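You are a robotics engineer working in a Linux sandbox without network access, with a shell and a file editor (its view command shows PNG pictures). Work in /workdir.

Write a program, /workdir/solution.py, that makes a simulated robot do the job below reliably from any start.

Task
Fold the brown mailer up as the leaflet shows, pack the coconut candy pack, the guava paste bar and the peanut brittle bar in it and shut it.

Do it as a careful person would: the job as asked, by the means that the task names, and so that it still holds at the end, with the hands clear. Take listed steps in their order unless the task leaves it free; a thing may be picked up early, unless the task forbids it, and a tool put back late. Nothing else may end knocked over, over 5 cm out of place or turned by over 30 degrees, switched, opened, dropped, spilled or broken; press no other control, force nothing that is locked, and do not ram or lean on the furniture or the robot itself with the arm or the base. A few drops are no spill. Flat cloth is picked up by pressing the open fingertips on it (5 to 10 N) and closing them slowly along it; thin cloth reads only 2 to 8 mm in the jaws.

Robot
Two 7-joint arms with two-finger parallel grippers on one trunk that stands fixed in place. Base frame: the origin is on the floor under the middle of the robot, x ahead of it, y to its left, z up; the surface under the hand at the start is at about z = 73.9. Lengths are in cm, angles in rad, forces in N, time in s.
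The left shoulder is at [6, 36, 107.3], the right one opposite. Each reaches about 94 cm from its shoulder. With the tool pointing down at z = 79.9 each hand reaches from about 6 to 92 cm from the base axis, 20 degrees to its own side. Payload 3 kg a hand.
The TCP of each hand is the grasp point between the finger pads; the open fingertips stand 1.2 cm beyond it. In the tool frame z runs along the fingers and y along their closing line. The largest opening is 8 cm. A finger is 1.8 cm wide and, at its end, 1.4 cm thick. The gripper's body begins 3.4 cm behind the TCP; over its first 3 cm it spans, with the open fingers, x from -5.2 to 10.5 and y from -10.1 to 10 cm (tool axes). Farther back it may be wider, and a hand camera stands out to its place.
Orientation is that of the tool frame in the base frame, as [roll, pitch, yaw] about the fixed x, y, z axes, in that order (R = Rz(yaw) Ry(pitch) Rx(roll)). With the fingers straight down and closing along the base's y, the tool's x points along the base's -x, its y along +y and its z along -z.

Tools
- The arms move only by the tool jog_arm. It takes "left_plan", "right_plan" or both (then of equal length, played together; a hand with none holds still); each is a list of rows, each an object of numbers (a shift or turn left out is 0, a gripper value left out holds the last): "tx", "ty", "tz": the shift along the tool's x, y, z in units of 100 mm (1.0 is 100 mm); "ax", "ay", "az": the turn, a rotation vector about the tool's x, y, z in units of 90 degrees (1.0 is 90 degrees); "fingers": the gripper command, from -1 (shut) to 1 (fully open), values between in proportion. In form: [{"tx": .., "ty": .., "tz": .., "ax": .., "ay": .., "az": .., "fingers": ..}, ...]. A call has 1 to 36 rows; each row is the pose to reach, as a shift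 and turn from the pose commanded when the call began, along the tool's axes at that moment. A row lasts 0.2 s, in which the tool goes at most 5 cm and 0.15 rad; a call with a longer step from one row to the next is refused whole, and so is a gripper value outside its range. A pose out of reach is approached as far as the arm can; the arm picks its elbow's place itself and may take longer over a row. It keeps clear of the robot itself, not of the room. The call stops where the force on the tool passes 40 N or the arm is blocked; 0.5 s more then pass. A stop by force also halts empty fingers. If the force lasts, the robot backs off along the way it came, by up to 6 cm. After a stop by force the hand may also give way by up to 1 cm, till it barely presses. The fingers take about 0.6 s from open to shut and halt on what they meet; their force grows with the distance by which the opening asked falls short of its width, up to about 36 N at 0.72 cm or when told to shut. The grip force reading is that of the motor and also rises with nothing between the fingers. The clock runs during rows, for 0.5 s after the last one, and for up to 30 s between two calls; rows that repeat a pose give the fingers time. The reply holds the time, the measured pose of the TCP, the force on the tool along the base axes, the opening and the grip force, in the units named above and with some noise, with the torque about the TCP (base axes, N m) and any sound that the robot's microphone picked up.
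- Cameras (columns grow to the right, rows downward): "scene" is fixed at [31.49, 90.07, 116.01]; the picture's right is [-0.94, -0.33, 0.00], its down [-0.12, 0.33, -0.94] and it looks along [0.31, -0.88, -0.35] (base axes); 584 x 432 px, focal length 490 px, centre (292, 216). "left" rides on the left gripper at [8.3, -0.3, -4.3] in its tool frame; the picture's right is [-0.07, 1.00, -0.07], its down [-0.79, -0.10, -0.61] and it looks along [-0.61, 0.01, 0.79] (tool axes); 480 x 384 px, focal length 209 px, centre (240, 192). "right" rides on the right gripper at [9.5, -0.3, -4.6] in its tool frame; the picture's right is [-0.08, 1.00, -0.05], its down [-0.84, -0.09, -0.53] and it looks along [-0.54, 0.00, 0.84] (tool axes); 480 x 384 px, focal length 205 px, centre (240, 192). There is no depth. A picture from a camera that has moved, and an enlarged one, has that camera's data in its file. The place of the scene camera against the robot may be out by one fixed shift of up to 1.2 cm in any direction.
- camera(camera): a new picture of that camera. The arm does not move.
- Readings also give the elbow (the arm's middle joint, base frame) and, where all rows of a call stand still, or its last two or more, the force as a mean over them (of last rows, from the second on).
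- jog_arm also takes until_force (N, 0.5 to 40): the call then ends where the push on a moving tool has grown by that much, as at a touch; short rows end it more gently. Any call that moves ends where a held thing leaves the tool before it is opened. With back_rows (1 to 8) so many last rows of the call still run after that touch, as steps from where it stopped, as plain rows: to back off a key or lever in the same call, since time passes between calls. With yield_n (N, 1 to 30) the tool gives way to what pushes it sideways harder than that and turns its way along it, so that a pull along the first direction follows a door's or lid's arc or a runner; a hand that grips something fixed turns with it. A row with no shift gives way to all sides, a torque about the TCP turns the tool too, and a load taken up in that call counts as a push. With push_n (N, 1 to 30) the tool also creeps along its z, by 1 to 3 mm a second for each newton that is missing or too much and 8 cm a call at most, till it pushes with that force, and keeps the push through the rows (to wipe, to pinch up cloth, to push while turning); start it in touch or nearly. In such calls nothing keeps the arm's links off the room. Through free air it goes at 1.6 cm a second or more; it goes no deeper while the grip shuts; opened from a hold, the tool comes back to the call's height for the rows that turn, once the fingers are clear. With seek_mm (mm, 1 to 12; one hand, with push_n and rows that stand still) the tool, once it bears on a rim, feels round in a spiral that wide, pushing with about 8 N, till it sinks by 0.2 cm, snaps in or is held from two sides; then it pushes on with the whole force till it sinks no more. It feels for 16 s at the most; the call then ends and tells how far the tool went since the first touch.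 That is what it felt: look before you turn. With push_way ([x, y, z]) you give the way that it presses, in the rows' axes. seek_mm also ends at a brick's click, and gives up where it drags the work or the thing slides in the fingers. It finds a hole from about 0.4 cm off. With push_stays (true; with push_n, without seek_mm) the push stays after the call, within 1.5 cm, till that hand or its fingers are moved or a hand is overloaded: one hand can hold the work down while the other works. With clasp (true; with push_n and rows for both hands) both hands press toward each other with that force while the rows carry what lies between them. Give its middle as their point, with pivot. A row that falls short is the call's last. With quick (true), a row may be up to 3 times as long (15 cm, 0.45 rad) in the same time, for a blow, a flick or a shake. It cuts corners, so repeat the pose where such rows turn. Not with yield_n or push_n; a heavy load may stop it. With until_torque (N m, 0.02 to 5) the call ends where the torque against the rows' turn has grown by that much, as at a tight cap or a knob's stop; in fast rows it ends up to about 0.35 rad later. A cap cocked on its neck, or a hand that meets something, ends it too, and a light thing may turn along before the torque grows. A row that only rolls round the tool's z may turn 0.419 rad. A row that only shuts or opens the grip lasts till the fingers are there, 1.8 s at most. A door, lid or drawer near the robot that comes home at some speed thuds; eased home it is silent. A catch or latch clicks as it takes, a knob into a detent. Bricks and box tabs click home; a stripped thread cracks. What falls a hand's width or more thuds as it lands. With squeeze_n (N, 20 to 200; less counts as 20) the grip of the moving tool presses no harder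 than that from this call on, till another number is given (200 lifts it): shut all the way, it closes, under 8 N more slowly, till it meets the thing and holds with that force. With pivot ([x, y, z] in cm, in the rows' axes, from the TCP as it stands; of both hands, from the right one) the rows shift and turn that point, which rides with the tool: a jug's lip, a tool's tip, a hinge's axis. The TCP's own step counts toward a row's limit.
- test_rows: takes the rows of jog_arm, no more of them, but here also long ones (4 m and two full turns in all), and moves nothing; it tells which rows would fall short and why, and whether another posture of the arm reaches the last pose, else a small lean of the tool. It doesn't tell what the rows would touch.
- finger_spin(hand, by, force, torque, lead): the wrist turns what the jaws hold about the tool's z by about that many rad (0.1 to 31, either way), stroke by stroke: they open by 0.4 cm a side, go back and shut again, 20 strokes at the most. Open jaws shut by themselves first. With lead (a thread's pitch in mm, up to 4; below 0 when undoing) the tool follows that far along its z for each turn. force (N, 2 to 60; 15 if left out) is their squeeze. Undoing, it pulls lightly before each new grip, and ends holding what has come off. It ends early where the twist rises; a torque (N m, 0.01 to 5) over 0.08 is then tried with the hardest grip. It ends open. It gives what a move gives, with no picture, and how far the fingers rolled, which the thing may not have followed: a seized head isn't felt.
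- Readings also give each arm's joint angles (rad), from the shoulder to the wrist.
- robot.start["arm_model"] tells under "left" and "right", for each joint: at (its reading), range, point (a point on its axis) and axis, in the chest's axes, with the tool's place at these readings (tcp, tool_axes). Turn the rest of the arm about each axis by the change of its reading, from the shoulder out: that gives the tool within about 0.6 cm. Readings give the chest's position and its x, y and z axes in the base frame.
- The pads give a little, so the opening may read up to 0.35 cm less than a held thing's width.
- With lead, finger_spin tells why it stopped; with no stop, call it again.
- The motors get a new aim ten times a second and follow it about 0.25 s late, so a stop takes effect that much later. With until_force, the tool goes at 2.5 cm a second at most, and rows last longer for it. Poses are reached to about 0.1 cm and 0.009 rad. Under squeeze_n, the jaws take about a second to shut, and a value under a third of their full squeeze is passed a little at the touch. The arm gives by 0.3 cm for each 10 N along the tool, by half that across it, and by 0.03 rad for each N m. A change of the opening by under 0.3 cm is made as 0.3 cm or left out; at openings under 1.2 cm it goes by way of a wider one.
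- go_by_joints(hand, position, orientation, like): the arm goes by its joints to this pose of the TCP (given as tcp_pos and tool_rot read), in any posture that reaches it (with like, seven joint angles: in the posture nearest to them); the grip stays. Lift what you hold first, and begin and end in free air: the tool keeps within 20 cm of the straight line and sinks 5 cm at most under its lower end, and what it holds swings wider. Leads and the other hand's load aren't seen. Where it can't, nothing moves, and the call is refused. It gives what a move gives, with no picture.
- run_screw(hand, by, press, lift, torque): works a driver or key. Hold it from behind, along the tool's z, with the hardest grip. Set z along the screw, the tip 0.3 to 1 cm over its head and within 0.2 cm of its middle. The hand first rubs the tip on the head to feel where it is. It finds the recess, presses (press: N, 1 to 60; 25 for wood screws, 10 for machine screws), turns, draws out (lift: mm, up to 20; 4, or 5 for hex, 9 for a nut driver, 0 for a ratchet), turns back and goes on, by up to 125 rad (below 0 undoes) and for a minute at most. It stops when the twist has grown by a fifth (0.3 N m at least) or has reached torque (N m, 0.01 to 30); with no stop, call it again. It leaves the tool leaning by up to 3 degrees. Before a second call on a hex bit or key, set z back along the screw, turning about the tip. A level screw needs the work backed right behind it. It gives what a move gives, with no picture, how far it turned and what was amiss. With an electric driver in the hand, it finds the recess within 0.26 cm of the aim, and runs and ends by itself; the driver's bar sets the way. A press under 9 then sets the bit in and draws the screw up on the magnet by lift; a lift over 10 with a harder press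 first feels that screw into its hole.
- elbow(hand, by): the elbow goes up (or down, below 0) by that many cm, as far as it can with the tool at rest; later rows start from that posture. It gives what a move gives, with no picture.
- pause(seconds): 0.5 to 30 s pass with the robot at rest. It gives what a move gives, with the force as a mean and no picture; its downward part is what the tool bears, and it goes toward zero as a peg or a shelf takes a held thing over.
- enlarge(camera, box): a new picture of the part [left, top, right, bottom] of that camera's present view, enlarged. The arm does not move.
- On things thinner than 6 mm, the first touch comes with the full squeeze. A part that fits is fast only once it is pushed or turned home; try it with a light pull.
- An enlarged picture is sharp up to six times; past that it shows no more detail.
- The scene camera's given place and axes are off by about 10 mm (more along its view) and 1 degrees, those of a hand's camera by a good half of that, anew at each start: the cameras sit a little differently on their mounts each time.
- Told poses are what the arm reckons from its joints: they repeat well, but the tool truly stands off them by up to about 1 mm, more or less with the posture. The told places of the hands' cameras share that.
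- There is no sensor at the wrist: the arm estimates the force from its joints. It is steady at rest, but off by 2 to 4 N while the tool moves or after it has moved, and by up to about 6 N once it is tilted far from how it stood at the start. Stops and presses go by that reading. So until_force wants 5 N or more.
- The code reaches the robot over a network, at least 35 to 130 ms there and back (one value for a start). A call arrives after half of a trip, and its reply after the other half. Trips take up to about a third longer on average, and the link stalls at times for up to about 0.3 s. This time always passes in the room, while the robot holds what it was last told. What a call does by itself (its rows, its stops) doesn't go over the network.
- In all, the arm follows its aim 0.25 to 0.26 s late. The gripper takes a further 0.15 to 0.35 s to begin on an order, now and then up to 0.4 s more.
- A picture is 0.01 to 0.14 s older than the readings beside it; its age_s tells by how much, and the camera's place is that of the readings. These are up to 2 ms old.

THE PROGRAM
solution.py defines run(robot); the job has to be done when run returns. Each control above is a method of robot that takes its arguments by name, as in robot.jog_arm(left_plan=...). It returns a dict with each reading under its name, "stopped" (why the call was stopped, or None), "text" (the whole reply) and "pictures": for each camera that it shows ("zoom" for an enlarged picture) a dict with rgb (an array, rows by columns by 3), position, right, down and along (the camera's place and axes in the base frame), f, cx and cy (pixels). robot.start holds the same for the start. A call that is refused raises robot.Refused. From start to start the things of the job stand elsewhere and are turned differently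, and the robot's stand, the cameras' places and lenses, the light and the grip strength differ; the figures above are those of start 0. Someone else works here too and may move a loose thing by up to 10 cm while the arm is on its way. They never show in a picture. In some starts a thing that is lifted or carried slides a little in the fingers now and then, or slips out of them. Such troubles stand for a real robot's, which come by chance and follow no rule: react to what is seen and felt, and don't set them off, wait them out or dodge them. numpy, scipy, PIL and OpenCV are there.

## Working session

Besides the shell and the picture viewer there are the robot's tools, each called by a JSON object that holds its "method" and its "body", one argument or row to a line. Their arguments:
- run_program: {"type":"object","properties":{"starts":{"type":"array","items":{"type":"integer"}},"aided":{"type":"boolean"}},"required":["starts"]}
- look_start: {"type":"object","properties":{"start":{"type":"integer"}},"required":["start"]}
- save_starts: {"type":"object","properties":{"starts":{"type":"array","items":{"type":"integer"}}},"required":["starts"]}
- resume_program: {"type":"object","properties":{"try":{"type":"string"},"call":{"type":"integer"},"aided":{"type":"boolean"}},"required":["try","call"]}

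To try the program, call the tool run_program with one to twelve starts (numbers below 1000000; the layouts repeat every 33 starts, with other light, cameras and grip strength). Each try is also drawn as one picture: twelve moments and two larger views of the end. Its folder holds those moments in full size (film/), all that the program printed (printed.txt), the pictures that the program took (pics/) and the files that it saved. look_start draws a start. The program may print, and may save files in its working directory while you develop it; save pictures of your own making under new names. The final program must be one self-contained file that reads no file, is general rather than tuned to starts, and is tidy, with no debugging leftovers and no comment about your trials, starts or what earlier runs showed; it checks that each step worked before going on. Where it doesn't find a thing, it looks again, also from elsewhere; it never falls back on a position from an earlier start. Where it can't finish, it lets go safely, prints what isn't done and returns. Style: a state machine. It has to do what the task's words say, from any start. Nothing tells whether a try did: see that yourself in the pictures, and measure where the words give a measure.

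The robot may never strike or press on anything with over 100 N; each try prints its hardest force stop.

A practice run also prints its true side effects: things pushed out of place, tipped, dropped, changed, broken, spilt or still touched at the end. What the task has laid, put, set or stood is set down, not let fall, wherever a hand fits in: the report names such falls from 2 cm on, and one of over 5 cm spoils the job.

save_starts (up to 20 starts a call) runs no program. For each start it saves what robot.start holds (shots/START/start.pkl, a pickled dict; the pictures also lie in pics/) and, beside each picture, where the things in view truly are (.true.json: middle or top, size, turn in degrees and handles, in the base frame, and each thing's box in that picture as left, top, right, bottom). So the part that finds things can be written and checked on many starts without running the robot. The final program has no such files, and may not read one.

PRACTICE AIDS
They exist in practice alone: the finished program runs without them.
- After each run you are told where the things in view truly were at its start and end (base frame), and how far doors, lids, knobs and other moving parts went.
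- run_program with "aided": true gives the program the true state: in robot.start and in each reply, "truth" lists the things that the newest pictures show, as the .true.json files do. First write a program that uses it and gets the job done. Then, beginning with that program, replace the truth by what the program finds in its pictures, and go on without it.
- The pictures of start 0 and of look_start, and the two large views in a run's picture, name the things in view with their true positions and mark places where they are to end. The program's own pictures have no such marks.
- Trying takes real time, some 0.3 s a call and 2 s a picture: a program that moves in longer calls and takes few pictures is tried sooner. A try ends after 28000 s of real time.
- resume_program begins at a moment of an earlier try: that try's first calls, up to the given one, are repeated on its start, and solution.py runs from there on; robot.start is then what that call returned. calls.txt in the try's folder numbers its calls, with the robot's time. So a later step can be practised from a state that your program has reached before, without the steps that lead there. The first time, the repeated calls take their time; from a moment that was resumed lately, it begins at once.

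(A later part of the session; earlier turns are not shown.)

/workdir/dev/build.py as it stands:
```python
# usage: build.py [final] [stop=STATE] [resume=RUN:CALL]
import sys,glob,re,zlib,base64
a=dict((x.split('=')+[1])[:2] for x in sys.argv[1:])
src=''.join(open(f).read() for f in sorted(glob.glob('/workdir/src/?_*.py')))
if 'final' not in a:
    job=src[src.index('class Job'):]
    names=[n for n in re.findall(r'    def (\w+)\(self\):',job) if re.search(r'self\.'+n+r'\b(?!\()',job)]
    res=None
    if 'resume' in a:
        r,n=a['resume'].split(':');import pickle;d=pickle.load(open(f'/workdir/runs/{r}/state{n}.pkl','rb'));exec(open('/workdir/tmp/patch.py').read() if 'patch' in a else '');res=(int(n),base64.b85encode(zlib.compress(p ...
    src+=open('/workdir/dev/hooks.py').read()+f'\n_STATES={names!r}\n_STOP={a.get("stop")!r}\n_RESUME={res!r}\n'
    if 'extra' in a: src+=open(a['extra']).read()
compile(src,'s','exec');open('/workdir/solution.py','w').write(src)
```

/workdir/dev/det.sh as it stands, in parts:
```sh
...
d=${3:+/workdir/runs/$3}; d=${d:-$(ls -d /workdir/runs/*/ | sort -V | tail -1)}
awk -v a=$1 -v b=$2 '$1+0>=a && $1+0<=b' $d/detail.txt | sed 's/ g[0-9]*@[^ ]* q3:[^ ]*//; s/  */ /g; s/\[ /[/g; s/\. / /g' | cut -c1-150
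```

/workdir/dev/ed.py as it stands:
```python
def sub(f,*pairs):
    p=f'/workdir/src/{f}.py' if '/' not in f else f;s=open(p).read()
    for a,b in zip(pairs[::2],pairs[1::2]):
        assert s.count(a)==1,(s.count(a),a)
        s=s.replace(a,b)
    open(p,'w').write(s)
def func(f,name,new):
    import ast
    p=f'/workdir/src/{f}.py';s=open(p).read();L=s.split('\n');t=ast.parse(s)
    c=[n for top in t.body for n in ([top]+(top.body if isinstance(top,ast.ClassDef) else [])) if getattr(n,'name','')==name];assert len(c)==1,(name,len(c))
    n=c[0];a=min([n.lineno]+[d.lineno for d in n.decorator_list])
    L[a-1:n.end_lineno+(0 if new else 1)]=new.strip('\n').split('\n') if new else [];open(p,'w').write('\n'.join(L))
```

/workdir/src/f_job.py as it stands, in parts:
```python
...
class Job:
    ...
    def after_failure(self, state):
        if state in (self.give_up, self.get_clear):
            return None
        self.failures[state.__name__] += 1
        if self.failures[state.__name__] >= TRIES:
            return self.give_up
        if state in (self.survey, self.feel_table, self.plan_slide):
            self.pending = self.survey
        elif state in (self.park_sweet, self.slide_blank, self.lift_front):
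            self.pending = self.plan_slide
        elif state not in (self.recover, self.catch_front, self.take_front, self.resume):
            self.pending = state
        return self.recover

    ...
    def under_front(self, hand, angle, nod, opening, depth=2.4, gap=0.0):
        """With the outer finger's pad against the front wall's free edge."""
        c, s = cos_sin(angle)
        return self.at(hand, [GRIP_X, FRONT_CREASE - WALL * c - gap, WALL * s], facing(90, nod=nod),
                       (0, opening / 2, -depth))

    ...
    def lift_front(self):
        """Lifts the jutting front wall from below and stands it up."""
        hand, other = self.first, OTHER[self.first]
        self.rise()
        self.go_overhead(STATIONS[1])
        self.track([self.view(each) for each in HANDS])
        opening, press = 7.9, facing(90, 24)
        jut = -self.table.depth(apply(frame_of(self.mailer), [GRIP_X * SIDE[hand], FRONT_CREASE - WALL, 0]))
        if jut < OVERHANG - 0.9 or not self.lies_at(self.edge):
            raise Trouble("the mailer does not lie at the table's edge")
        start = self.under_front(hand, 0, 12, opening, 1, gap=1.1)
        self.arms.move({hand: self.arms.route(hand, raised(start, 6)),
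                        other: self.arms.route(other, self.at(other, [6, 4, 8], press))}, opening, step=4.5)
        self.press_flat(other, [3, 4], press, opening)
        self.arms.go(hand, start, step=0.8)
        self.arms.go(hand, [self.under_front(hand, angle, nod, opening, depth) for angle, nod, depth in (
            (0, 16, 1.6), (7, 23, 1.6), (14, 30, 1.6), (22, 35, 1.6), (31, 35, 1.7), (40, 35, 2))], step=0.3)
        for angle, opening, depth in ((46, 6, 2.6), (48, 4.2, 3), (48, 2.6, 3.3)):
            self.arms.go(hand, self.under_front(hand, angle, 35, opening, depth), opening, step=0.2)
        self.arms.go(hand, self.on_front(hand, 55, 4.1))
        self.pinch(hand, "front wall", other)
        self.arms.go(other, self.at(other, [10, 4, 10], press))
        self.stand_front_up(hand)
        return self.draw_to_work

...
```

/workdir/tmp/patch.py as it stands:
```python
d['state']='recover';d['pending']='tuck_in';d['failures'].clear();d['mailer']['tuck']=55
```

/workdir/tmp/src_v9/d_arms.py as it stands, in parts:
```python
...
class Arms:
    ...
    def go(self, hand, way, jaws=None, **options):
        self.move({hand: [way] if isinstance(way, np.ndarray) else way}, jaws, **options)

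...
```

{"method": "run_program", "body": {
  "starts": [104,105,82,81,91,86,95,101],
  "aided": true
}}

```text
start 104: the program ran to its end; ended at 152 s after 93 calls; force stops 0; side effects: sweets box front is still touched; picture: runs/129_start104/film.png
truly, at the start (base frame, cm): brown mailer middle [40.9, -10.7, 75.1], turned -113.0 degrees; coconut candy pack middle [55.7, -37.6, 75.7]; brown mailer inside top [41.3, -10.8, 75.2], turned -113.0 degrees; guava paste bar middle [51.2, -50.9, 75.7], turned -14.0 degrees; peanut brittle bar middle [48.5, 28.0, 75.7], turned 22.0 degrees; brown mailer left outer wall middle [46.3, 1.8, 75.1], turned to -0.0 degrees (shut 90.0, open 0.0); brown mailer left back ear middle [54.2, -3.2, 75.1], turned to 0.0 degrees (shut 90.0, open 0.0); brown mailer left wall top middle [47.9, 5.6, 75.1], turned to 0.0 degrees (shut 90.0, open 0.0); brown mailer left inner wall middle [49.4, 9.3, 75.1], turned to 0.0 degrees (shut 90.0, open 0.0); brown mailer left front ear middle [37.1, 4.0, 75.1], turned to -0.0 degrees (shut 90.0, open 0.0); brown mailer back wall middle [49.6, -14.4, 75.1], turned to -0.0 degrees (shut 90.0, open 0.0); brown mailer left lid wing middle [62.5, -7.4, 75.1], turned to 0.0 degrees (shut 90.0, open 0.0); brown mailer front wall middle [32.3, -7.0, 75.1], turned to -0.0 degrees (shut 90.0, open 0.0); brown mailer lid middle [58.1, -18.0, 75.1], turned to -0.0 degrees (shut 90.0, open 0.0); brown mailer right lid wing middle [53.5, -28.5, 75.1], turned to 0.0 degrees (shut 90.0, open 0.0); brown mailer right back ear middle [44.7, -25.4, 75.1], turned to 0.0 degrees (shut 90.0, open 0.0)
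truly, at the end (base frame, cm): brown mailer middle [39.1, -16.0, 75.5], turned -83.0 degrees; coconut candy pack middle [66.9, -43.1, 75.8]; brown mailer inside top [39.5, -16.0, 75.7], turned -83.0 degrees; guava paste bar middle [54.5, -55.4, 75.7], turned -17.0 degrees; peanut brittle bar middle [48.5, 28.0, 75.7], turned 22.0 degrees; brown mailer left front ear middle [32.0, -4.8, 79.6], turned to 0.2 degrees (shut 90.0, open 0.0); brown mailer front wall middle [33.4, -16.7, 79.7], turned to 83.8 degrees (shut 90.0, open 0.0); brown mailer left outer wall middle [37.5, -2.5, 75.5], turned to 0.1 degrees (shut 90.0, open 0.0); brown mailer right front ear middle [34.8, -28.6, 79.6], turned to 0.0 degrees (shut 90.0, open 0.0); brown mailer right outer wall middle [40.7, -29.5, 75.5], turned to 0.0 degrees (shut 90.0, open 0.0); brown mailer right back ear middle [49.7, -26.9, 75.1], turned to 0.0 degrees (shut 90.0, open 0.0); brown mailer left wall top middle [37.0, 1.5, 75.6], turned to 0.0 degrees (shut 90.0, open 0.0); brown mailer right wall top middle [41.2, -33.6, 75.5], turned to 0.0 degrees (shut 90.0, open 0.0); brown mailer right inner wall middle [41.6, -37.6, 75.5], turned to -0.0 degrees (shut 90.0, open 0.0); brown mailer back wall middle [48.4, -14.9, 75.1], turned to 4.4 degrees (shut 90.0, open 0.0); brown mailer left inner wall middle [36.5, 5.5, 75.6], turned to -0.0 degrees (shut 90.0, open 0.0)
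truly, parts that move: brown mailer left outer wall turns from 90 (shut) to 0 (open) degrees: -0 at the start, -0 to 0.1 on the way, 0.1 at the end; brown mailer left back ear turns from 90 (shut) to 0 (open) degrees: 0 at the start, 0 to 0 on the way, 0 at the end; brown mailer left wall top turns from 90 (shut) to 0 (open) degrees: 0 at the start, 0 to 0 on the way, 0 at the end; brown mailer left inner wall turns from 90 (shut) to 0 (open) degrees: 0 at the start, 0 to 0 on the way, -0 at the end; brown mailer left front ear turns from 90 (shut) to 0 (open) degrees: -0 at the start, -0 to 0.2 on the way, 0.2 at the end; brown mailer back wall turns from 90 (shut) to 0 (open) degrees: -0 at the start, -0 to 4.4 on the way, 4.4 at the end; brown mailer left lid wing turns from 90 (shut) to 0 (open) degrees: 0 at the start, 0 to 0 on the way, 0 at the end; brown mailer front wall turns from 90 (shut) to 0 (open) degrees: -0 at the start, -0 to 83.8 on the way, 83.8 at the end
Not done: back wall, left ears, right ears, left wall, right wall, coconut candy pack, guava paste bar, peanut brittle bar, left wing, right wing, lid.

start 105: the program ran to its end; ended at 153 s after 96 calls; force stops 2, the hardest at 42 N; side effects: sweets box front is still touched; picture: runs/129_start105/film.png
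truly, at the start (base frame, cm): brown mailer middle [41.4, -2.8, 74.3], turned -110.0 degrees; coconut candy pack middle [46.5, 42.3, 75.0]; brown mailer inside top [41.8, -3.0, 74.5], turned -110.0 degrees; guava paste bar middle [44.9, -30.5, 75.0], turned -99.0 degrees; peanut brittle bar middle [66.4, -28.1, 75.0], turned 175.0 degrees; brown mailer right lid wing middle [54.8, -20.0, 74.3], turned to 0.0 degrees (shut 90.0, open 0.0); brown mailer right back ear middle [45.9, -17.3, 74.3], turned to 0.0 degrees (shut 90.0, open 0.0); brown mailer lid middle [58.9, -9.3, 74.3], turned to -0.0 degrees (shut 90.0, open 0.0); brown mailer back wall middle [50.2, -6.1, 74.3], turned to -0.0 degrees (shut 90.0, open 0.0); brown mailer tuck flap middle [67.2, -12.4, 74.3], turned to -0.0 degrees (shut 90.0, open 0.0); brown mailer right outer wall middle [36.7, -15.6, 74.3], turned to -0.0 degrees (shut 90.0, open 0.0); brown mailer right wall top middle [35.3, -19.4, 74.3], turned to 0.0 degrees (shut 90.0, open 0.0); brown mailer right inner wall middle [33.9, -23.2, 74.3], turned to 0.0 degrees (shut 90.0, open 0.0); brown mailer left inner wall middle [48.9, 17.5, 74.3], turned to 0.0 degrees (shut 90.0, open 0.0); leaflet middle [80.6, 20.7, 87.4], turned -89.0 degrees; brown mailer left wall top middle [47.5, 13.8, 74.3], turned to 0.0 degrees (shut 90.0, open 0.0)
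truly, at the end (base frame, cm): brown mailer middle [35.7, -3.4, 74.8], turned -91.0 degrees; coconut candy pack middle [46.5, 42.3, 75.0]; brown mailer inside top [36.1, -3.4, 75.0], turned -91.0 degrees; guava paste bar middle [45.1, -46.0, 75.0], turned -121.0 degrees; peanut brittle bar middle [70.1, -31.1, 75.0], turned 172.0 degrees; brown mailer left front ear middle [30.2, 8.8, 78.6], turned to 0.4 degrees (shut 90.0, open 0.0); brown mailer front wall middle [30.0, -3.2, 78.9], turned to 85.3 degrees (shut 90.0, open 0.0); brown mailer left outer wall middle [35.9, 10.2, 74.7], turned to 1.0 degrees (shut 90.0, open 0.0); brown mailer right outer wall middle [35.5, -17.0, 75.1], turned to 0.2 degrees (shut 90.0, open 0.0); brown mailer right front ear middle [29.8, -15.2, 79.0], turned to 0.0 degrees (shut 90.0, open 0.0); brown mailer right back ear middle [44.8, -15.5, 74.7], turned to 0.1 degrees (shut 90.0, open 0.0); brown mailer right wall top middle [35.4, -21.0, 75.2], turned to 0.0 degrees (shut 90.0, open 0.0); brown mailer left wall top middle [35.9, 14.3, 74.7], turned to 0.0 degrees (shut 90.0, open 0.0); brown mailer right inner wall middle [35.4, -25.1, 75.3], turned to 0.0 degrees (shut 90.0, open 0.0); brown mailer back wall middle [45.1, -3.5, 74.5], turned to 3.3 degrees (shut 90.0, open 0.0); brown mailer left inner wall middle [36.0, 18.3, 74.7], turned to 0.0 degrees (shut 90.0, open 0.0)
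truly, parts that move: brown mailer right lid wing turns from 90 (shut) to 0 (open) degrees: 0 at the start, 0 to 0 on the way, 0 at the end; brown mailer right back ear turns from 90 (shut) to 0 (open) degrees: 0 at the start, 0 to 0.1 on the way, 0.1 at the end; brown mailer lid turns from 90 (shut) to 0 (open) degrees: -0 at the start, -0 to -0 on the way, 0 at the end; brown mailer back wall turns from 90 (shut) to 0 (open) degrees: -0 at the start, -0 to 3.3 on the way, 3.3 at the end; brown mailer tuck flap turns from 90 (shut) to 0 (open) degrees: -0 at the start, -0 to -0 on the way, -0 at the end; brown mailer right outer wall turns from 90 (shut) to 0 (open) degrees: -0 at the start, -0 to 0.3 on the way, 0.2 at the end; brown mailer right wall top turns from 90 (shut) to 0 (open) degrees: 0 at the start, 0 to 0 on the way, 0 at the end; brown mailer right inner wall turns from 90 (shut) to 0 (open) degrees: 0 at the start, 0 to 0 on the way, 0 at the end
Not done: back wall, left ears, right ears, left wall, right wall, coconut candy pack, guava paste bar, peanut brittle bar, left wing, right wing, lid.

start 82: the program ran to its end; ended at 143 s after 80 calls; force stops 1, the hardest at 40 N; side effects: sweets box front is still touched; picture: runs/129_start82/film.png
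truly, at the start (base frame, cm): brown mailer middle [39.9, -0.6, 73.4], turned -60.0 degrees; coconut candy pack middle [73.7, -25.8, 74.1]; brown mailer inside top [40.3, -0.4, 73.5], turned -60.0 degrees; guava paste bar middle [56.8, -39.5, 74.1], turned 118.0 degrees; peanut brittle bar middle [33.5, 26.7, 74.1], turned 0.0 degrees; brown mailer right inner wall middle [50.8, -19.4, 73.4], turned to 0.0 degrees (shut 90.0, open 0.0); brown mailer right wall top middle [48.8, -15.9, 73.4], turned to 0.0 degrees (shut 90.0, open 0.0); brown mailer right outer wall middle [46.7, -12.4, 73.4], turned to -0.0 degrees (shut 90.0, open 0.0); brown mailer right front ear middle [37.9, -15.7, 73.4], turned to -0.0 degrees (shut 90.0, open 0.0); brown mailer lid middle [56.1, 8.7, 73.4], turned to -0.0 degrees (shut 90.0, open 0.0); brown mailer tuck flap middle [63.8, 13.1, 73.4], turned to -0.0 degrees (shut 90.0, open 0.0); brown mailer right back ear middle [54.0, -6.4, 73.4], turned to 0.0 degrees (shut 90.0, open 0.0); brown mailer left lid wing middle [50.3, 18.6, 73.4], turned to 0.0 degrees (shut 90.0, open 0.0); brown mailer back wall middle [48.1, 4.1, 73.4], turned to -0.0 degrees (shut 90.0, open 0.0); brown mailer right lid wing middle [61.8, -1.3, 73.4], turned to 0.0 degrees (shut 90.0, open 0.0); brown mailer left back ear middle [41.9, 14.4, 73.4], turned to 0.0 degrees (shut 90.0, open 0.0)
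truly, at the end (base frame, cm): brown mailer middle [36.4, -2.6, 73.6], turned -86.0 degrees; coconut candy pack middle [73.7, -25.8, 74.1]; brown mailer inside top [36.8, -2.6, 73.8], turned -86.0 degrees; guava paste bar middle [56.8, -39.5, 74.1], turned 118.0 degrees; peanut brittle bar middle [40.1, 42.1, 74.1], turned 29.0 degrees; brown mailer left front ear middle [29.7, 9.0, 77.0], turned to 0.0 degrees (shut 90.0, open 0.0); brown mailer front wall middle [30.7, -3.0, 77.4], turned to 88.4 degrees (shut 90.0, open 0.0); brown mailer left outer wall middle [35.3, 10.9, 73.4], turned to 1.4 degrees (shut 90.0, open 0.0); brown mailer right outer wall middle [37.4, -16.2, 74.0], turned to 0.1 degrees (shut 90.0, open 0.0); brown mailer right back ear middle [46.6, -13.9, 73.9], turned to 0.0 degrees (shut 90.0, open 0.0); brown mailer right front ear middle [31.6, -15.0, 77.6], turned to 0.1 degrees (shut 90.0, open 0.0); brown mailer right wall top middle [37.8, -20.2, 74.1], turned to -0.0 degrees (shut 90.0, open 0.0); brown mailer left wall top middle [35.0, 15.0, 73.4], turned to 0.0 degrees (shut 90.0, open 0.0); brown mailer right inner wall middle [38.1, -24.2, 74.2], turned to 0.0 degrees (shut 90.0, open 0.0); brown mailer back wall middle [45.8, -1.9, 73.6], turned to 0.0 degrees (shut 90.0, open 0.0); brown mailer left inner wall middle [34.7, 19.0, 73.4], turned to -0.0 degrees (shut 90.0, open 0.0)
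truly, parts that move: brown mailer right inner wall turns from 90 (shut) to 0 (open) degrees: 0 at the start, 0 to 0 on the way, 0 at the end; brown mailer right wall top turns from 90 (shut) to 0 (open) degrees: 0 at the start, 0 to 0 on the way, -0 at the end; brown mailer right outer wall turns from 90 (shut) to 0 (open) degrees: -0 at the start, -0 to 0.4 on the way, 0.1 at the end; brown mailer right front ear turns from 90 (shut) to 0 (open) degrees: -0 at the start, -0 to 0.1 on the way, 0.1 at the end; brown mailer lid turns from 90 (shut) to 0 (open) degrees: -0 at the start, -0 to -0 on the way, -0 at the end; brown mailer tuck flap turns from 90 (shut) to 0 (open) degrees: -0 at the start, -0 to -0 on the way, -0 at the end; brown mailer right back ear turns from 90 (shut) to 0 (open) degrees: 0 at the start, 0 to 0 on the way, 0 at the end; brown mailer left lid wing turns from 90 (shut) to 0 (open) degrees: 0 at the start, 0 to 0 on the way, 0 at the end
Not done: back wall, left ears, right ears, left wall, right wall, coconut candy pack, guava paste bar, peanut brittle bar, left wing, right wing, lid.

start 81: the program ran to its end; ended at 177 s after 108 calls; force stops 0; side effects: sweets box front is still touched; picture: runs/129_start81/film.png
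truly, at the start (base frame, cm): brown mailer middle [56.4, -8.3, 74.6], turned -47.0 degrees; coconut candy pack middle [47.4, -39.1, 75.3]; brown mailer inside top [56.7, -8.0, 74.8], turned -47.0 degrees; guava paste bar middle [62.7, -34.1, 75.3], turned 103.0 degrees; peanut brittle bar middle [34.4, 19.6, 75.3], turned 93.0 degrees; brown mailer right front ear middle [57.9, -23.4, 74.6], turned to -0.0 degrees (shut 90.0, open 0.0); brown mailer left back ear middle [54.9, 6.8, 74.6], turned to 0.0 degrees (shut 90.0, open 0.0); brown mailer left wall top middle [44.3, 4.6, 74.6], turned to 0.0 degrees (shut 90.0, open 0.0); brown mailer left inner wall middle [41.5, 7.5, 74.6], turned to 0.0 degrees (shut 90.0, open 0.0); brown mailer left outer wall middle [47.1, 1.6, 74.6], turned to -0.0 degrees (shut 90.0, open 0.0); brown mailer left lid wing middle [62.0, 12.8, 74.6], turned to 0.0 degrees (shut 90.0, open 0.0); brown mailer front wall middle [49.6, -14.7, 74.6], turned to -0.0 degrees (shut 90.0, open 0.0); brown mailer right wall top middle [68.6, -21.1, 74.6], turned to 0.0 degrees (shut 90.0, open 0.0); brown mailer back wall middle [63.3, -1.8, 74.6], turned to -0.0 degrees (shut 90.0, open 0.0); brown mailer right outer wall middle [65.8, -18.2, 74.6], turned to -0.0 degrees (shut 90.0, open 0.0); brown mailer right inner wall middle [71.3, -24.1, 74.6], turned to 0.0 degrees (shut 90.0, open 0.0)
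truly, at the end (base frame, cm): brown mailer middle [43.8, -8.6, 75.0], turned -84.0 degrees; coconut candy pack middle [52.0, -49.0, 75.4]; brown mailer inside top [44.2, -8.6, 75.1], turned -84.0 degrees; guava paste bar middle [65.0, -39.9, 75.3], turned 97.0 degrees; peanut brittle bar middle [45.0, 40.0, 75.3], turned 129.0 degrees; brown mailer left front ear middle [36.9, 2.8, 79.0], turned to 0.0 degrees (shut 90.0, open 0.0); brown mailer front wall middle [38.1, -9.2, 79.1], turned to 85.1 degrees (shut 90.0, open 0.0); brown mailer left outer wall middle [42.5, 4.9, 75.0], turned to 0.4 degrees (shut 90.0, open 0.0); brown mailer right front ear middle [39.4, -21.1, 79.0], turned to 0.6 degrees (shut 90.0, open 0.0); brown mailer right outer wall middle [45.2, -22.1, 75.0], turned to 0.0 degrees (shut 90.0, open 0.0); brown mailer right back ear middle [54.2, -19.7, 74.7], turned to 0.0 degrees (shut 90.0, open 0.0); brown mailer left wall top middle [42.1, 9.0, 75.0], turned to 0.0 degrees (shut 90.0, open 0.0); brown mailer right wall top middle [45.6, -26.2, 75.0], turned to -0.0 degrees (shut 90.0, open 0.0); brown mailer right inner wall middle [46.0, -30.2, 75.0], turned to 0.0 degrees (shut 90.0, open 0.0); brown mailer back wall middle [53.2, -7.7, 74.7], turned to 3.5 degrees (shut 90.0, open 0.0); brown mailer left inner wall middle [41.7, 13.0, 75.1], turned to 0.0 degrees (shut 90.0, open 0.0)
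truly, parts that move: brown mailer right front ear turns from 90 (shut) to 0 (open) degrees: -0 at the start, -0 to 0.7 on the way, 0.6 at the end; brown mailer left back ear turns from 90 (shut) to 0 (open) degrees: 0 at the start, 0 to 0.1 on the way, 0.1 at the end; brown mailer left wall top turns from 90 (shut) to 0 (open) degrees: 0 at the start, 0 to 0 on the way, 0 at the end; brown mailer left inner wall turns from 90 (shut) to 0 (open) degrees: 0 at the start, 0 to 0 on the way, 0 at the end; brown mailer left outer wall turns from 90 (shut) to 0 (open) degrees: -0 at the start, -0 to 0.4 on the way, 0.4 at the end; brown mailer left lid wing turns from 90 (shut) to 0 (open) degrees: 0 at the start, 0 to 0 on the way, 0 at the end; brown mailer front wall turns from 90 (shut) to 0 (open) degrees: -0 at the start, -0 to 85.1 on the way, 85.1 at the end; brown mailer right wall top turns from 90 (shut) to 0 (open) degrees: 0 at the start, 0 to 0 on the way, -0 at the end
Not done: back wall, left ears, right ears, left wall, right wall, coconut candy pack, guava paste bar, peanut brittle bar, left wing, right wing, lid.

start 91: the program ran to its end; ended at 171 s after 109 calls; force stops 0; side effects: sweets box front is still touched; picture: runs/129_start91/film.png
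truly, at the start (base frame, cm): brown mailer middle [56.3, 1.1, 74.9], turned -118.0 degrees; coconut candy pack middle [51.9, -31.3, 75.6]; brown mailer inside top [56.7, 0.9, 75.1], turned -118.0 degrees; guava paste bar middle [66.6, -25.6, 75.6], turned 177.0 degrees; peanut brittle bar middle [40.9, 38.9, 75.5], turned -57.0 degrees; brown mailer left front ear middle [53.9, 16.1, 74.9], turned to -0.0 degrees (shut 90.0, open 0.0); brown mailer left inner wall middle [66.6, 20.2, 74.9], turned to 0.0 degrees (shut 90.0, open 0.0); brown mailer left wall top middle [64.7, 16.7, 74.9], turned to 0.0 degrees (shut 90.0, open 0.0); brown mailer right inner wall middle [46.1, -18.0, 74.9], turned to 0.0 degrees (shut 90.0, open 0.0); brown mailer right lid wing middle [67.3, -17.8, 74.9], turned to 0.0 degrees (shut 90.0, open 0.0); brown mailer left outer wall middle [62.8, 13.1, 74.9], turned to -0.0 degrees (shut 90.0, open 0.0); brown mailer right back ear middle [58.8, -13.9, 74.9], turned to 0.0 degrees (shut 90.0, open 0.0); brown mailer right wall top middle [48.0, -14.5, 74.9], turned to 0.0 degrees (shut 90.0, open 0.0); brown mailer right outer wall middle [49.9, -10.9, 74.9], turned to -0.0 degrees (shut 90.0, open 0.0); brown mailer front wall middle [48.1, 5.5, 74.9], turned to -0.0 degrees (shut 90.0, open 0.0); brown mailer left back ear middle [70.2, 7.3, 74.9], turned to 0.0 degrees (shut 90.0, open 0.0)
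truly, at the end (base frame, cm): brown mailer middle [40.5, -1.3, 75.3], turned -91.0 degrees; coconut candy pack middle [58.5, -41.4, 75.6]; brown mailer inside top [40.9, -1.3, 75.5], turned -91.0 degrees; guava paste bar middle [71.0, -30.0, 75.6], turned 172.0 degrees; peanut brittle bar middle [41.1, 42.0, 75.5], turned -52.0 degrees; brown mailer left front ear middle [35.0, 10.9, 79.2], turned to 0.2 degrees (shut 90.0, open 0.0); brown mailer front wall middle [34.7, -1.2, 79.4], turned to 84.8 degrees (shut 90.0, open 0.0); brown mailer left outer wall middle [40.8, 12.3, 75.2], turned to 0.6 degrees (shut 90.0, open 0.0); brown mailer right outer wall middle [40.2, -14.9, 75.5], turned to 0.0 degrees (shut 90.0, open 0.0); brown mailer right front ear middle [34.4, -13.2, 79.4], turned to 0.0 degrees (shut 90.0, open 0.0); brown mailer right back ear middle [49.4, -13.6, 75.1], turned to 0.2 degrees (shut 90.0, open 0.0); brown mailer right wall top middle [40.1, -19.0, 75.5], turned to 0.0 degrees (shut 90.0, open 0.0); brown mailer left wall top middle [40.9, 16.3, 75.2], turned to 0.0 degrees (shut 90.0, open 0.0); brown mailer right inner wall middle [40.0, -23.0, 75.6], turned to -0.0 degrees (shut 90.0, open 0.0); brown mailer back wall middle [49.9, -1.6, 75.0], turned to 3.2 degrees (shut 90.0, open 0.0); brown mailer left inner wall middle [41.0, 20.4, 75.3], turned to 0.0 degrees (shut 90.0, open 0.0)
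truly, parts that move: brown mailer left front ear turns from 90 (shut) to 0 (open) degrees: -0 at the start, -0 to 0.2 on the way, 0.2 at the end; brown mailer left inner wall turns from 90 (shut) to 0 (open) degrees: 0 at the start, 0 to 0 on the way, 0 at the end; brown mailer left wall top turns from 90 (shut) to 0 (open) degrees: 0 at the start, 0 to 0 on the way, 0 at the end; brown mailer right inner wall turns from 90 (shut) to 0 (open) degrees: 0 at the start, 0 to 0 on the way, -0 at the end; brown mailer right lid wing turns from 90 (shut) to 0 (open) degrees: 0 at the start, 0 to 0 on the way, 0 at the end; brown mailer left outer wall turns from 90 (shut) to 0 (open) degrees: -0 at the start, -0 to 0.6 on the way, 0.6 at the end; brown mailer right back ear turns from 90 (shut) to 0 (open) degrees: 0 at the start, 0 to 0.2 on the way, 0.2 at the end; brown mailer right wall top turns from 90 (shut) to 0 (open) degrees: 0 at the start, 0 to 0 on the way, 0 at the end
Not done: back wall, left ears, right ears, left wall, right wall, coconut candy pack, guava paste bar, peanut brittle bar, left wing, right wing, lid.

start 86: the program ran to its end; ended at 167 s after 98 calls; force stops 0; side effects: sweets box front is still touched; picture: runs/129_start86/film.png
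truly, at the start (base frame, cm): brown mailer middle [34.8, -24.5, 73.3], turned -88.0 degrees; coconut candy pack middle [49.5, 17.2, 74.0]; brown mailer inside top [35.2, -24.5, 73.4], turned -88.0 degrees; guava paste bar middle [23.7, -63.7, 74.0], turned -35.0 degrees; peanut brittle bar middle [47.0, -49.3, 73.9], turned 157.0 degrees; brown mailer left lid wing middle [52.9, -12.2, 73.3], turned to 0.0 degrees (shut 90.0, open 0.0); brown mailer right inner wall middle [35.7, -46.2, 73.3], turned to 0.0 degrees (shut 90.0, open 0.0); leaflet middle [81.9, 15.6, 86.4], turned -103.0 degrees; brown mailer tuck flap middle [62.3, -23.4, 73.3], turned to -0.0 degrees (shut 90.0, open 0.0); brown mailer right wall top middle [35.5, -42.1, 73.3], turned to 0.0 degrees (shut 90.0, open 0.0); brown mailer left back ear middle [43.5, -12.1, 73.3], turned to 0.0 degrees (shut 90.0, open 0.0); brown mailer lid middle [53.4, -23.7, 73.3], turned to -0.0 degrees (shut 90.0, open 0.0); brown mailer right outer wall middle [35.3, -38.1, 73.3], turned to -0.0 degrees (shut 90.0, open 0.0); brown mailer right back ear middle [44.5, -36.1, 73.3], turned to 0.0 degrees (shut 90.0, open 0.0); brown mailer right front ear middle [26.0, -36.9, 73.3], turned to -0.0 degrees (shut 90.0, open 0.0); brown mailer back wall middle [44.2, -24.1, 73.3], turned to -0.0 degrees (shut 90.0, open 0.0)
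truly, at the end (base frame, cm): brown mailer middle [36.4, -18.0, 73.6], turned -82.0 degrees; coconut candy pack middle [62.4, 31.9, 74.0]; brown mailer inside top [36.8, -17.9, 73.7], turned -82.0 degrees; guava paste bar middle [23.7, -63.7, 74.0], turned -35.0 degrees; peanut brittle bar middle [55.1, -57.6, 73.9], turned 151.0 degrees; brown mailer left front ear middle [29.2, -6.8, 77.5], turned to 0.0 degrees (shut 90.0, open 0.0); brown mailer front wall middle [30.7, -18.7, 77.6], turned to 85.2 degrees (shut 90.0, open 0.0); brown mailer left outer wall middle [34.7, -4.5, 73.6], turned to 0.2 degrees (shut 90.0, open 0.0); brown mailer right outer wall middle [38.2, -31.5, 73.6], turned to 0.0 degrees (shut 90.0, open 0.0); brown mailer right front ear middle [32.3, -30.6, 77.5], turned to 0.0 degrees (shut 90.0, open 0.0); brown mailer right back ear middle [47.2, -28.7, 73.3], turned to 0.0 degrees (shut 90.0, open 0.0); brown mailer left wall top middle [34.1, -0.4, 73.6], turned to 0.0 degrees (shut 90.0, open 0.0); brown mailer right wall top middle [38.8, -35.5, 73.6], turned to 0.0 degrees (shut 90.0, open 0.0); brown mailer right inner wall middle [39.3, -39.5, 73.6], turned to 0.0 degrees (shut 90.0, open 0.0); brown mailer back wall middle [45.8, -16.7, 73.3], turned to 3.0 degrees (shut 90.0, open 0.0); brown mailer left inner wall middle [33.6, 3.5, 73.6], turned to 0.0 degrees (shut 90.0, open 0.0)
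truly, parts that move: brown mailer left lid wing turns from 90 (shut) to 0 (open) degrees: 0 at the start, 0 to 0 on the way, 0 at the end; brown mailer right inner wall turns from 90 (shut) to 0 (open) degrees: 0 at the start, 0 to 0 on the way, 0 at the end; brown mailer tuck flap turns from 90 (shut) to 0 (open) degrees: -0 at the start, -0 to -0 on the way, 0 at the end; brown mailer right wall top turns from 90 (shut) to 0 (open) degrees: 0 at the start, 0 to 0 on the way, 0 at the end; brown mailer left back ear turns from 90 (shut) to 0 (open) degrees: 0 at the start, 0 to 0 on the way, 0 at the end; brown mailer lid turns from 90 (shut) to 0 (open) degrees: -0 at the start, -0 to -0 on the way, 0 at the end; brown mailer right outer wall turns from 90 (shut) to 0 (open) degrees: -0 at the start, -0 to -0 on the way, 0 at the end; brown mailer right back ear turns from 90 (shut) to 0 (open) degrees: 0 at the start, 0 to 0 on the way, 0 at the end
Not done: back wall, left ears, right ears, left wall, right wall, coconut candy pack, guava paste bar, peanut brittle bar, left wing, right wing, lid.

start 95: the program ran to its end; ended at 192 s after 108 calls; force stops 0; side effects: sweets box front is still touched; picture: runs/129_start95/film.png
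truly, at the start (base frame, cm): brown mailer middle [54.1, -3.7, 75.0], turned 22.0 degrees; coconut candy pack middle [51.2, -33.4, 75.7]; brown mailer inside top [54.0, -3.4, 75.1], turned 22.0 degrees; guava paste bar middle [50.8, -43.3, 75.7], turned 84.0 degrees; peanut brittle bar middle [39.0, 43.9, 75.6], turned 153.0 degrees; brown mailer right back ear middle [61.7, 9.4, 75.0], turned to 0.0 degrees (shut 90.0, open 0.0); brown mailer right lid wing middle [57.7, 17.8, 75.0], turned to 0.0 degrees (shut 90.0, open 0.0); brown mailer back wall middle [50.5, 5.0, 75.0], turned to -0.0 degrees (shut 90.0, open 0.0); brown mailer lid middle [47.0, 13.5, 75.0], turned to -0.0 degrees (shut 90.0, open 0.0); brown mailer right outer wall middle [66.7, 1.5, 75.0], turned to -0.0 degrees (shut 90.0, open 0.0); brown mailer right wall top middle [70.5, 3.0, 75.0], turned to 0.0 degrees (shut 90.0, open 0.0); brown mailer right inner wall middle [74.2, 4.6, 75.0], turned to 0.0 degrees (shut 90.0, open 0.0); brown mailer tuck flap middle [43.6, 21.7, 75.0], turned to -0.0 degrees (shut 90.0, open 0.0); brown mailer left back ear middle [39.5, 0.2, 75.0], turned to 0.0 degrees (shut 90.0, open 0.0); brown mailer right front ear middle [68.8, -7.7, 75.0], turned to -0.0 degrees (shut 90.0, open 0.0); brown mailer left lid wing middle [36.4, 9.1, 75.0], turned to 0.0 degrees (shut 90.0, open 0.0)
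truly, at the end (base frame, cm): brown mailer middle [35.4, -3.3, 75.4], turned -89.0 degrees; coconut candy pack middle [63.9, -38.6, 75.7]; brown mailer inside top [35.8, -3.3, 75.6], turned -89.0 degrees; guava paste bar middle [51.0, -46.1, 75.7], turned 81.0 degrees; peanut brittle bar middle [39.0, 43.9, 75.6], turned 153.0 degrees; brown mailer left front ear middle [29.5, 8.7, 79.1], turned to 0.0 degrees (shut 90.0, open 0.0); brown mailer front wall middle [29.6, -3.3, 79.4], turned to 85.8 degrees (shut 90.0, open 0.0); brown mailer left outer wall middle [35.2, 10.3, 75.2], turned to 1.0 degrees (shut 90.0, open 0.0); brown mailer right outer wall middle [35.5, -16.9, 75.7], turned to -0.0 degrees (shut 90.0, open 0.0); brown mailer right front ear middle [29.8, -15.3, 79.5], turned to 0.0 degrees (shut 90.0, open 0.0); brown mailer right back ear middle [44.8, -15.2, 75.4], turned to 0.0 degrees (shut 90.0, open 0.0); brown mailer right wall top middle [35.6, -21.0, 75.8], turned to 0.0 degrees (shut 90.0, open 0.0); brown mailer left wall top middle [35.1, 14.4, 75.2], turned to -0.0 degrees (shut 90.0, open 0.0); brown mailer right inner wall middle [35.7, -25.0, 75.8], turned to 0.0 degrees (shut 90.0, open 0.0); brown mailer back wall middle [44.8, -3.2, 75.2], turned to 2.5 degrees (shut 90.0, open 0.0); brown mailer left inner wall middle [35.1, 18.4, 75.2], turned to 0.0 degrees (shut 90.0, open 0.0)
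truly, parts that move: brown mailer right back ear turns from 90 (shut) to 0 (open) degrees: 0 at the start, 0 to 0 on the way, 0 at the end; brown mailer right lid wing turns from 90 (shut) to 0 (open) degrees: 0 at the start, 0 to 0 on the way, 0 at the end; brown mailer back wall turns from 90 (shut) to 0 (open) degrees: -0 at the start, -0 to 2.5 on the way, 2.5 at the end; brown mailer lid turns from 90 (shut) to 0 (open) degrees: -0 at the start, -0 to -0 on the way, -0 at the end; brown mailer right outer wall turns from 90 (shut) to 0 (open) degrees: -0 at the start, -0 to -0 on the way, -0 at the end; brown mailer right wall top turns from 90 (shut) to 0 (open) degrees: 0 at the start, 0 to 0 on the way, 0 at the end; brown mailer right inner wall turns from 90 (shut) to 0 (open) degrees: 0 at the start, 0 to 0 on the way, 0 at the end; brown mailer tuck flap turns from 90 (shut) to 0 (open) degrees: -0 at the start, -0 to -0 on the way, 0 at the end
Not done: back wall, left ears, right ears, left wall, right wall, coconut candy pack, guava paste bar, peanut brittle bar, left wing, right wing, lid.

start 101: the program ran to its end; ended at 155 s after 92 calls; force stops 0; side effects: sweets box front is still touched; picture: runs/129_start101/film.png
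truly, at the start (base frame, cm): brown mailer middle [53.7, 5.8, 74.1], turned -59.0 degrees; coconut candy pack middle [78.4, -11.3, 74.8]; brown mailer inside top [54.1, 6.0, 74.2], turned -59.0 degrees; guava paste bar middle [39.3, 49.9, 74.8], turned 11.0 degrees; peanut brittle bar middle [62.1, -26.4, 74.8], turned -173.0 degrees; brown mailer left back ear middle [55.4, 20.9, 74.1], turned to 0.0 degrees (shut 90.0, open 0.0); brown mailer left wall top middle [44.6, 21.0, 74.1], turned to 0.0 degrees (shut 90.0, open 0.0); brown mailer left inner wall middle [42.5, 24.4, 74.1], turned to 0.0 degrees (shut 90.0, open 0.0); brown mailer left outer wall middle [46.7, 17.5, 74.1], turned to -0.0 degrees (shut 90.0, open 0.0); brown mailer left lid wing middle [63.7, 25.3, 74.1], turned to 0.0 degrees (shut 90.0, open 0.0); brown mailer right inner wall middle [65.0, -12.7, 74.1], turned to 0.0 degrees (shut 90.0, open 0.0); brown mailer left front ear middle [39.6, 11.3, 74.1], turned to -0.0 degrees (shut 90.0, open 0.0); brown mailer right wall top middle [62.9, -9.3, 74.1], turned to 0.0 degrees (shut 90.0, open 0.0); brown mailer back wall middle [61.8, 10.7, 74.1], turned to -0.0 degrees (shut 90.0, open 0.0); brown mailer right outer wall middle [60.8, -5.8, 74.1], turned to -0.0 degrees (shut 90.0, open 0.0); brown mailer lid middle [69.7, 15.5, 74.1], turned to -0.0 degrees (shut 90.0, open 0.0)
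truly, at the end (base frame, cm): brown mailer middle [44.8, -0.7, 74.4], turned -88.0 degrees; coconut candy pack middle [70.5, -44.0, 74.8]; brown mailer inside top [45.2, -0.7, 74.5], turned -88.0 degrees; guava paste bar middle [39.3, 49.9, 74.8], turned 11.0 degrees; peanut brittle bar middle [70.1, -31.9, 74.8], turned -179.0 degrees; brown mailer right front ear middle [39.4, -13.0, 77.8], turned to 0.6 degrees (shut 90.0, open 0.0); brown mailer front wall middle [39.0, -1.0, 78.2], turned to 87.3 degrees (shut 90.0, open 0.0); brown mailer right outer wall middle [45.2, -14.3, 74.2], turned to 1.2 degrees (shut 90.0, open 0.0); brown mailer left outer wall middle [44.3, 12.9, 74.7], turned to -0.0 degrees (shut 90.0, open 0.0); brown mailer left back ear middle [53.6, 11.6, 74.5], turned to 0.2 degrees (shut 90.0, open 0.0); brown mailer left front ear middle [38.6, 11.0, 78.3], turned to 0.0 degrees (shut 90.0, open 0.0); brown mailer left wall top middle [44.2, 17.0, 74.7], turned to 0.0 degrees (shut 90.0, open 0.0); brown mailer right wall top middle [45.3, -18.4, 74.2], turned to -0.0 degrees (shut 90.0, open 0.0); brown mailer left inner wall middle [44.1, 21.0, 74.8], turned to 0.0 degrees (shut 90.0, open 0.0); brown mailer back wall middle [54.2, -0.4, 74.3], turned to 0.9 degrees (shut 90.0, open 0.0); brown mailer right inner wall middle [45.5, -22.4, 74.2], turned to 0.0 degrees (shut 90.0, open 0.0)
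truly, parts that move: brown mailer left back ear turns from 90 (shut) to 0 (open) degrees: 0 at the start, 0 to 0.2 on the way, 0.2 at the end; brown mailer left wall top turns from 90 (shut) to 0 (open) degrees: 0 at the start, 0 to 0 on the way, 0 at the end; brown mailer left inner wall turns from 90 (shut) to 0 (open) degrees: 0 at the start, 0 to 0 on the way, 0 at the end; brown mailer left outer wall turns from 90 (shut) to 0 (open) degrees: -0 at the start, -0 to -0 on the way, -0 at the end; brown mailer left lid wing turns from 90 (shut) to 0 (open) degrees: 0 at the start, 0 to 0 on the way, 0 at the end; brown mailer right inner wall turns from 90 (shut) to 0 (open) degrees: 0 at the start, 0 to 0 on the way, 0 at the end; brown mailer left front ear turns from 90 (shut) to 0 (open) degrees: -0 at the start, -0 to -0 on the way, 0 at the end; brown mailer right wall top turns from 90 (shut) to 0 (open) degrees: 0 at the start, 0 to 0 on the way, -0 at the end
Not done: back wall, left ears, right ears, left wall, right wall, coconut candy pack, guava paste bar, peanut brittle bar, left wing, right wing, lid.
```

```bash
cd /workdir && for s in 104 105 82 81 91 86 95 101; do echo "== $s"; grep -E " (lift_front|pinch) " runs/129_start$s/detail.txt | sed 's/ g[0-9]*@[^ ]* q3:[^ ]*//; s/  */ /g; s/\[ /[/g; s/\. / /g; s/lift_front//' | grep -E "FW=|!" | cut -c1-100 | awk -v s=$s 'NR==1 || s==105 || /pinch.*w0/ {print}'; done
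```

```text
== 104
84  L[-7.5 -6.9 5.2]F[-2 -5 -1]w8.0 rF[-1 0 24] FW=38 [0.11 -0.00 0.0 -0.3]
90 pinch L[-7.6 -7.9 3.3]F[-2 -3 -1]w0.29 rF[-1 0 24] FW=54 [0.11 0.01 0.0 -0.4]
== 105
83  L[-7.7 -7.7 5 ]F[1 0 -1]w7.98 rF[1 3 6] FW=31 [0.05 -0.03 0.0 -1.1 t1]
 ! 83  {'stopped': 'stopped in row 28 (right hand): the force on the tool passed its limit at 40 N (
84  lF[1 -1 -2] R[2.1 4 0.6]F[4 -2 30]w7.95 FW=33 [0.05 -0.03 -0.1 -1.1]
85  L[-7.6 -7.2 5.5]F[-3 -8 1]w8.01 rF[4 -2 30] FW=38 [0.05 -0.03 -0.1 -1.1]
86  L[-7.6 -7.3 5.3]F[0 0 -3]w6.02 rF[1 2 8] FW=42 [0.05 0.01 0.0 -2.3]
 ! 86  {'stopped': 'stopped in row 3 (right hand): the force on the tool passed its limit at 42 N (t
89  L[-7.5 -7.2 4.3]F[1 -1 -1]w4.26 rF[4 -3 29] FW=44 [0.05 0.05 -0.1 -2.2]
91  L[-7.4 -8 3.5]F[0 -1 -1]w2.58 rF[5 -3 29] FW=42 [0.05 0.05 -0.1 -2.2]
92 pinch L[-7.4 -8.1 3.5]F[-1 -3 0]w1.34 rF[4 -2 29] FW=47 [0.05 0.05 -0.1 -2.2]
93 pinch L[-7.4 -7.9 3.6]F[0 1 1]w0.28 rF[4 -3 28] FW=53 [0.05 0.05 -0.1 -2.2]
== 82
69  L[-7.4 -7.1 5.4]F[-3 -4 2]w8.0 rF[-1 0 17] FW=37 [-0.01 0.23 0.0 -0.6]
77 pinch L[-7.4 -7.9 3.8]F[-1 2 7]w0.44 rF[5 4 27] FW=48 [0.24 0.87 0.0 -3.0]
== 81
99  L[-7.5 -7.1 5.3]F[-1 -5 -1]w8.0 rF[-2 0 19] FW=36 [0.00 0.29 -0.1 -0.8]
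105 pinch L[-7.6 -7.9 3.5]F[2 1 4]w0.29 rF[-3 1 19] FW=53 [0.00 0.31 -0.1 -0.9]
== 91
100  L[-7.4 -7.2 5.4]F[-2 -8 0]w8.01 rF[3 -2 18] FW=37 [-0.03 0.13 -0.1 -0.7]
106 pinch L[-7.4 -7.9 3.5]F[-3 0 0]w0.33 rF[3 0 18] FW=52 [0.04 0.33 -0.1 -1.6]
== 86
89  L[-7.5 -7.3 5.5]F[3 -8 1]w8.0 rF[-1 -2 22] FW=37 [0.01 0.22 -0.0 -0.6]
95 pinch L[-7.4 -8 3.6]F[4 -1 3]w0.28 rF[0 -2 22] FW=53 [0.01 0.22 -0.0 -0.6]
== 95
99  L[-7.4 -7.1 5.5]F[1 -6 -1]w8.0 rF[3 2 22] FW=38 [-0.04 0.12 -0.0 -0.7]
105 pinch L[-7.4 -7.8 3.6]F[0 2 2]w0.31 rF[3 3 21] FW=52 [0.11 0.47 -0.0 -1.9]
== 101
83  lF[1 2 14] R[7.6 -7.2 5.4]F[3 -7 1]w7.99 FW=37 [0.06 0.15 -0.0 0.7]
89 pinch lF[-2 2 15] R[7.5 -7.9 3.6]F[3 2 3]w0.42 FW=48 [-0.09 0.72 -0.0 2.3]
```

```bash
cd /workdir && python3 - <<'EOF'
import sys; sys.path.insert(0,'/workdir/dev')
from ed import *
sub('f_job','''        self.arms.go(hand, [self.under_front(hand, angle, nod, opening, depth) for angle, nod, depth in (
            (0, 16, 1.6), (7, 23, 1.6), (14, 30, 1.6), (22, 35, 1.6), (31, 35, 1.7), (40, 35, 2))], step=0.3)
        for angle, opening, depth in ((46, 6, 2.6), (48, 4.2, 3), (48, 2.6, 3.3)):
            self.arms.go(hand, self.under_front(hand, angle, 35, opening, depth), opening, step=0.2)
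''','''        self.arms.go(hand, [self.under_front(hand, angle, min(16 + angle, 35), opening, 1.6)
                            for angle in range(0, 61, 10)], step=0.4)
        for angle, opening in ((60, opening), (57, 6), (54, 4.2), (50, 2.6)):
            self.arms.go(hand, self.under_front(hand, angle, 35, opening, 3.3), opening, step=0.2)
''')
sub('f_job','''        """Lifts the jutting front wall from below and stands it up."""''','''        """Lifts the jutting front wall by its edge, reaches deeper once it lies along the finger, and stands it up."""''')
EOF
awk 'length>120' src/*.py; python3 dev/build.py stop=draw_to_work
```

```text
(no output)
```

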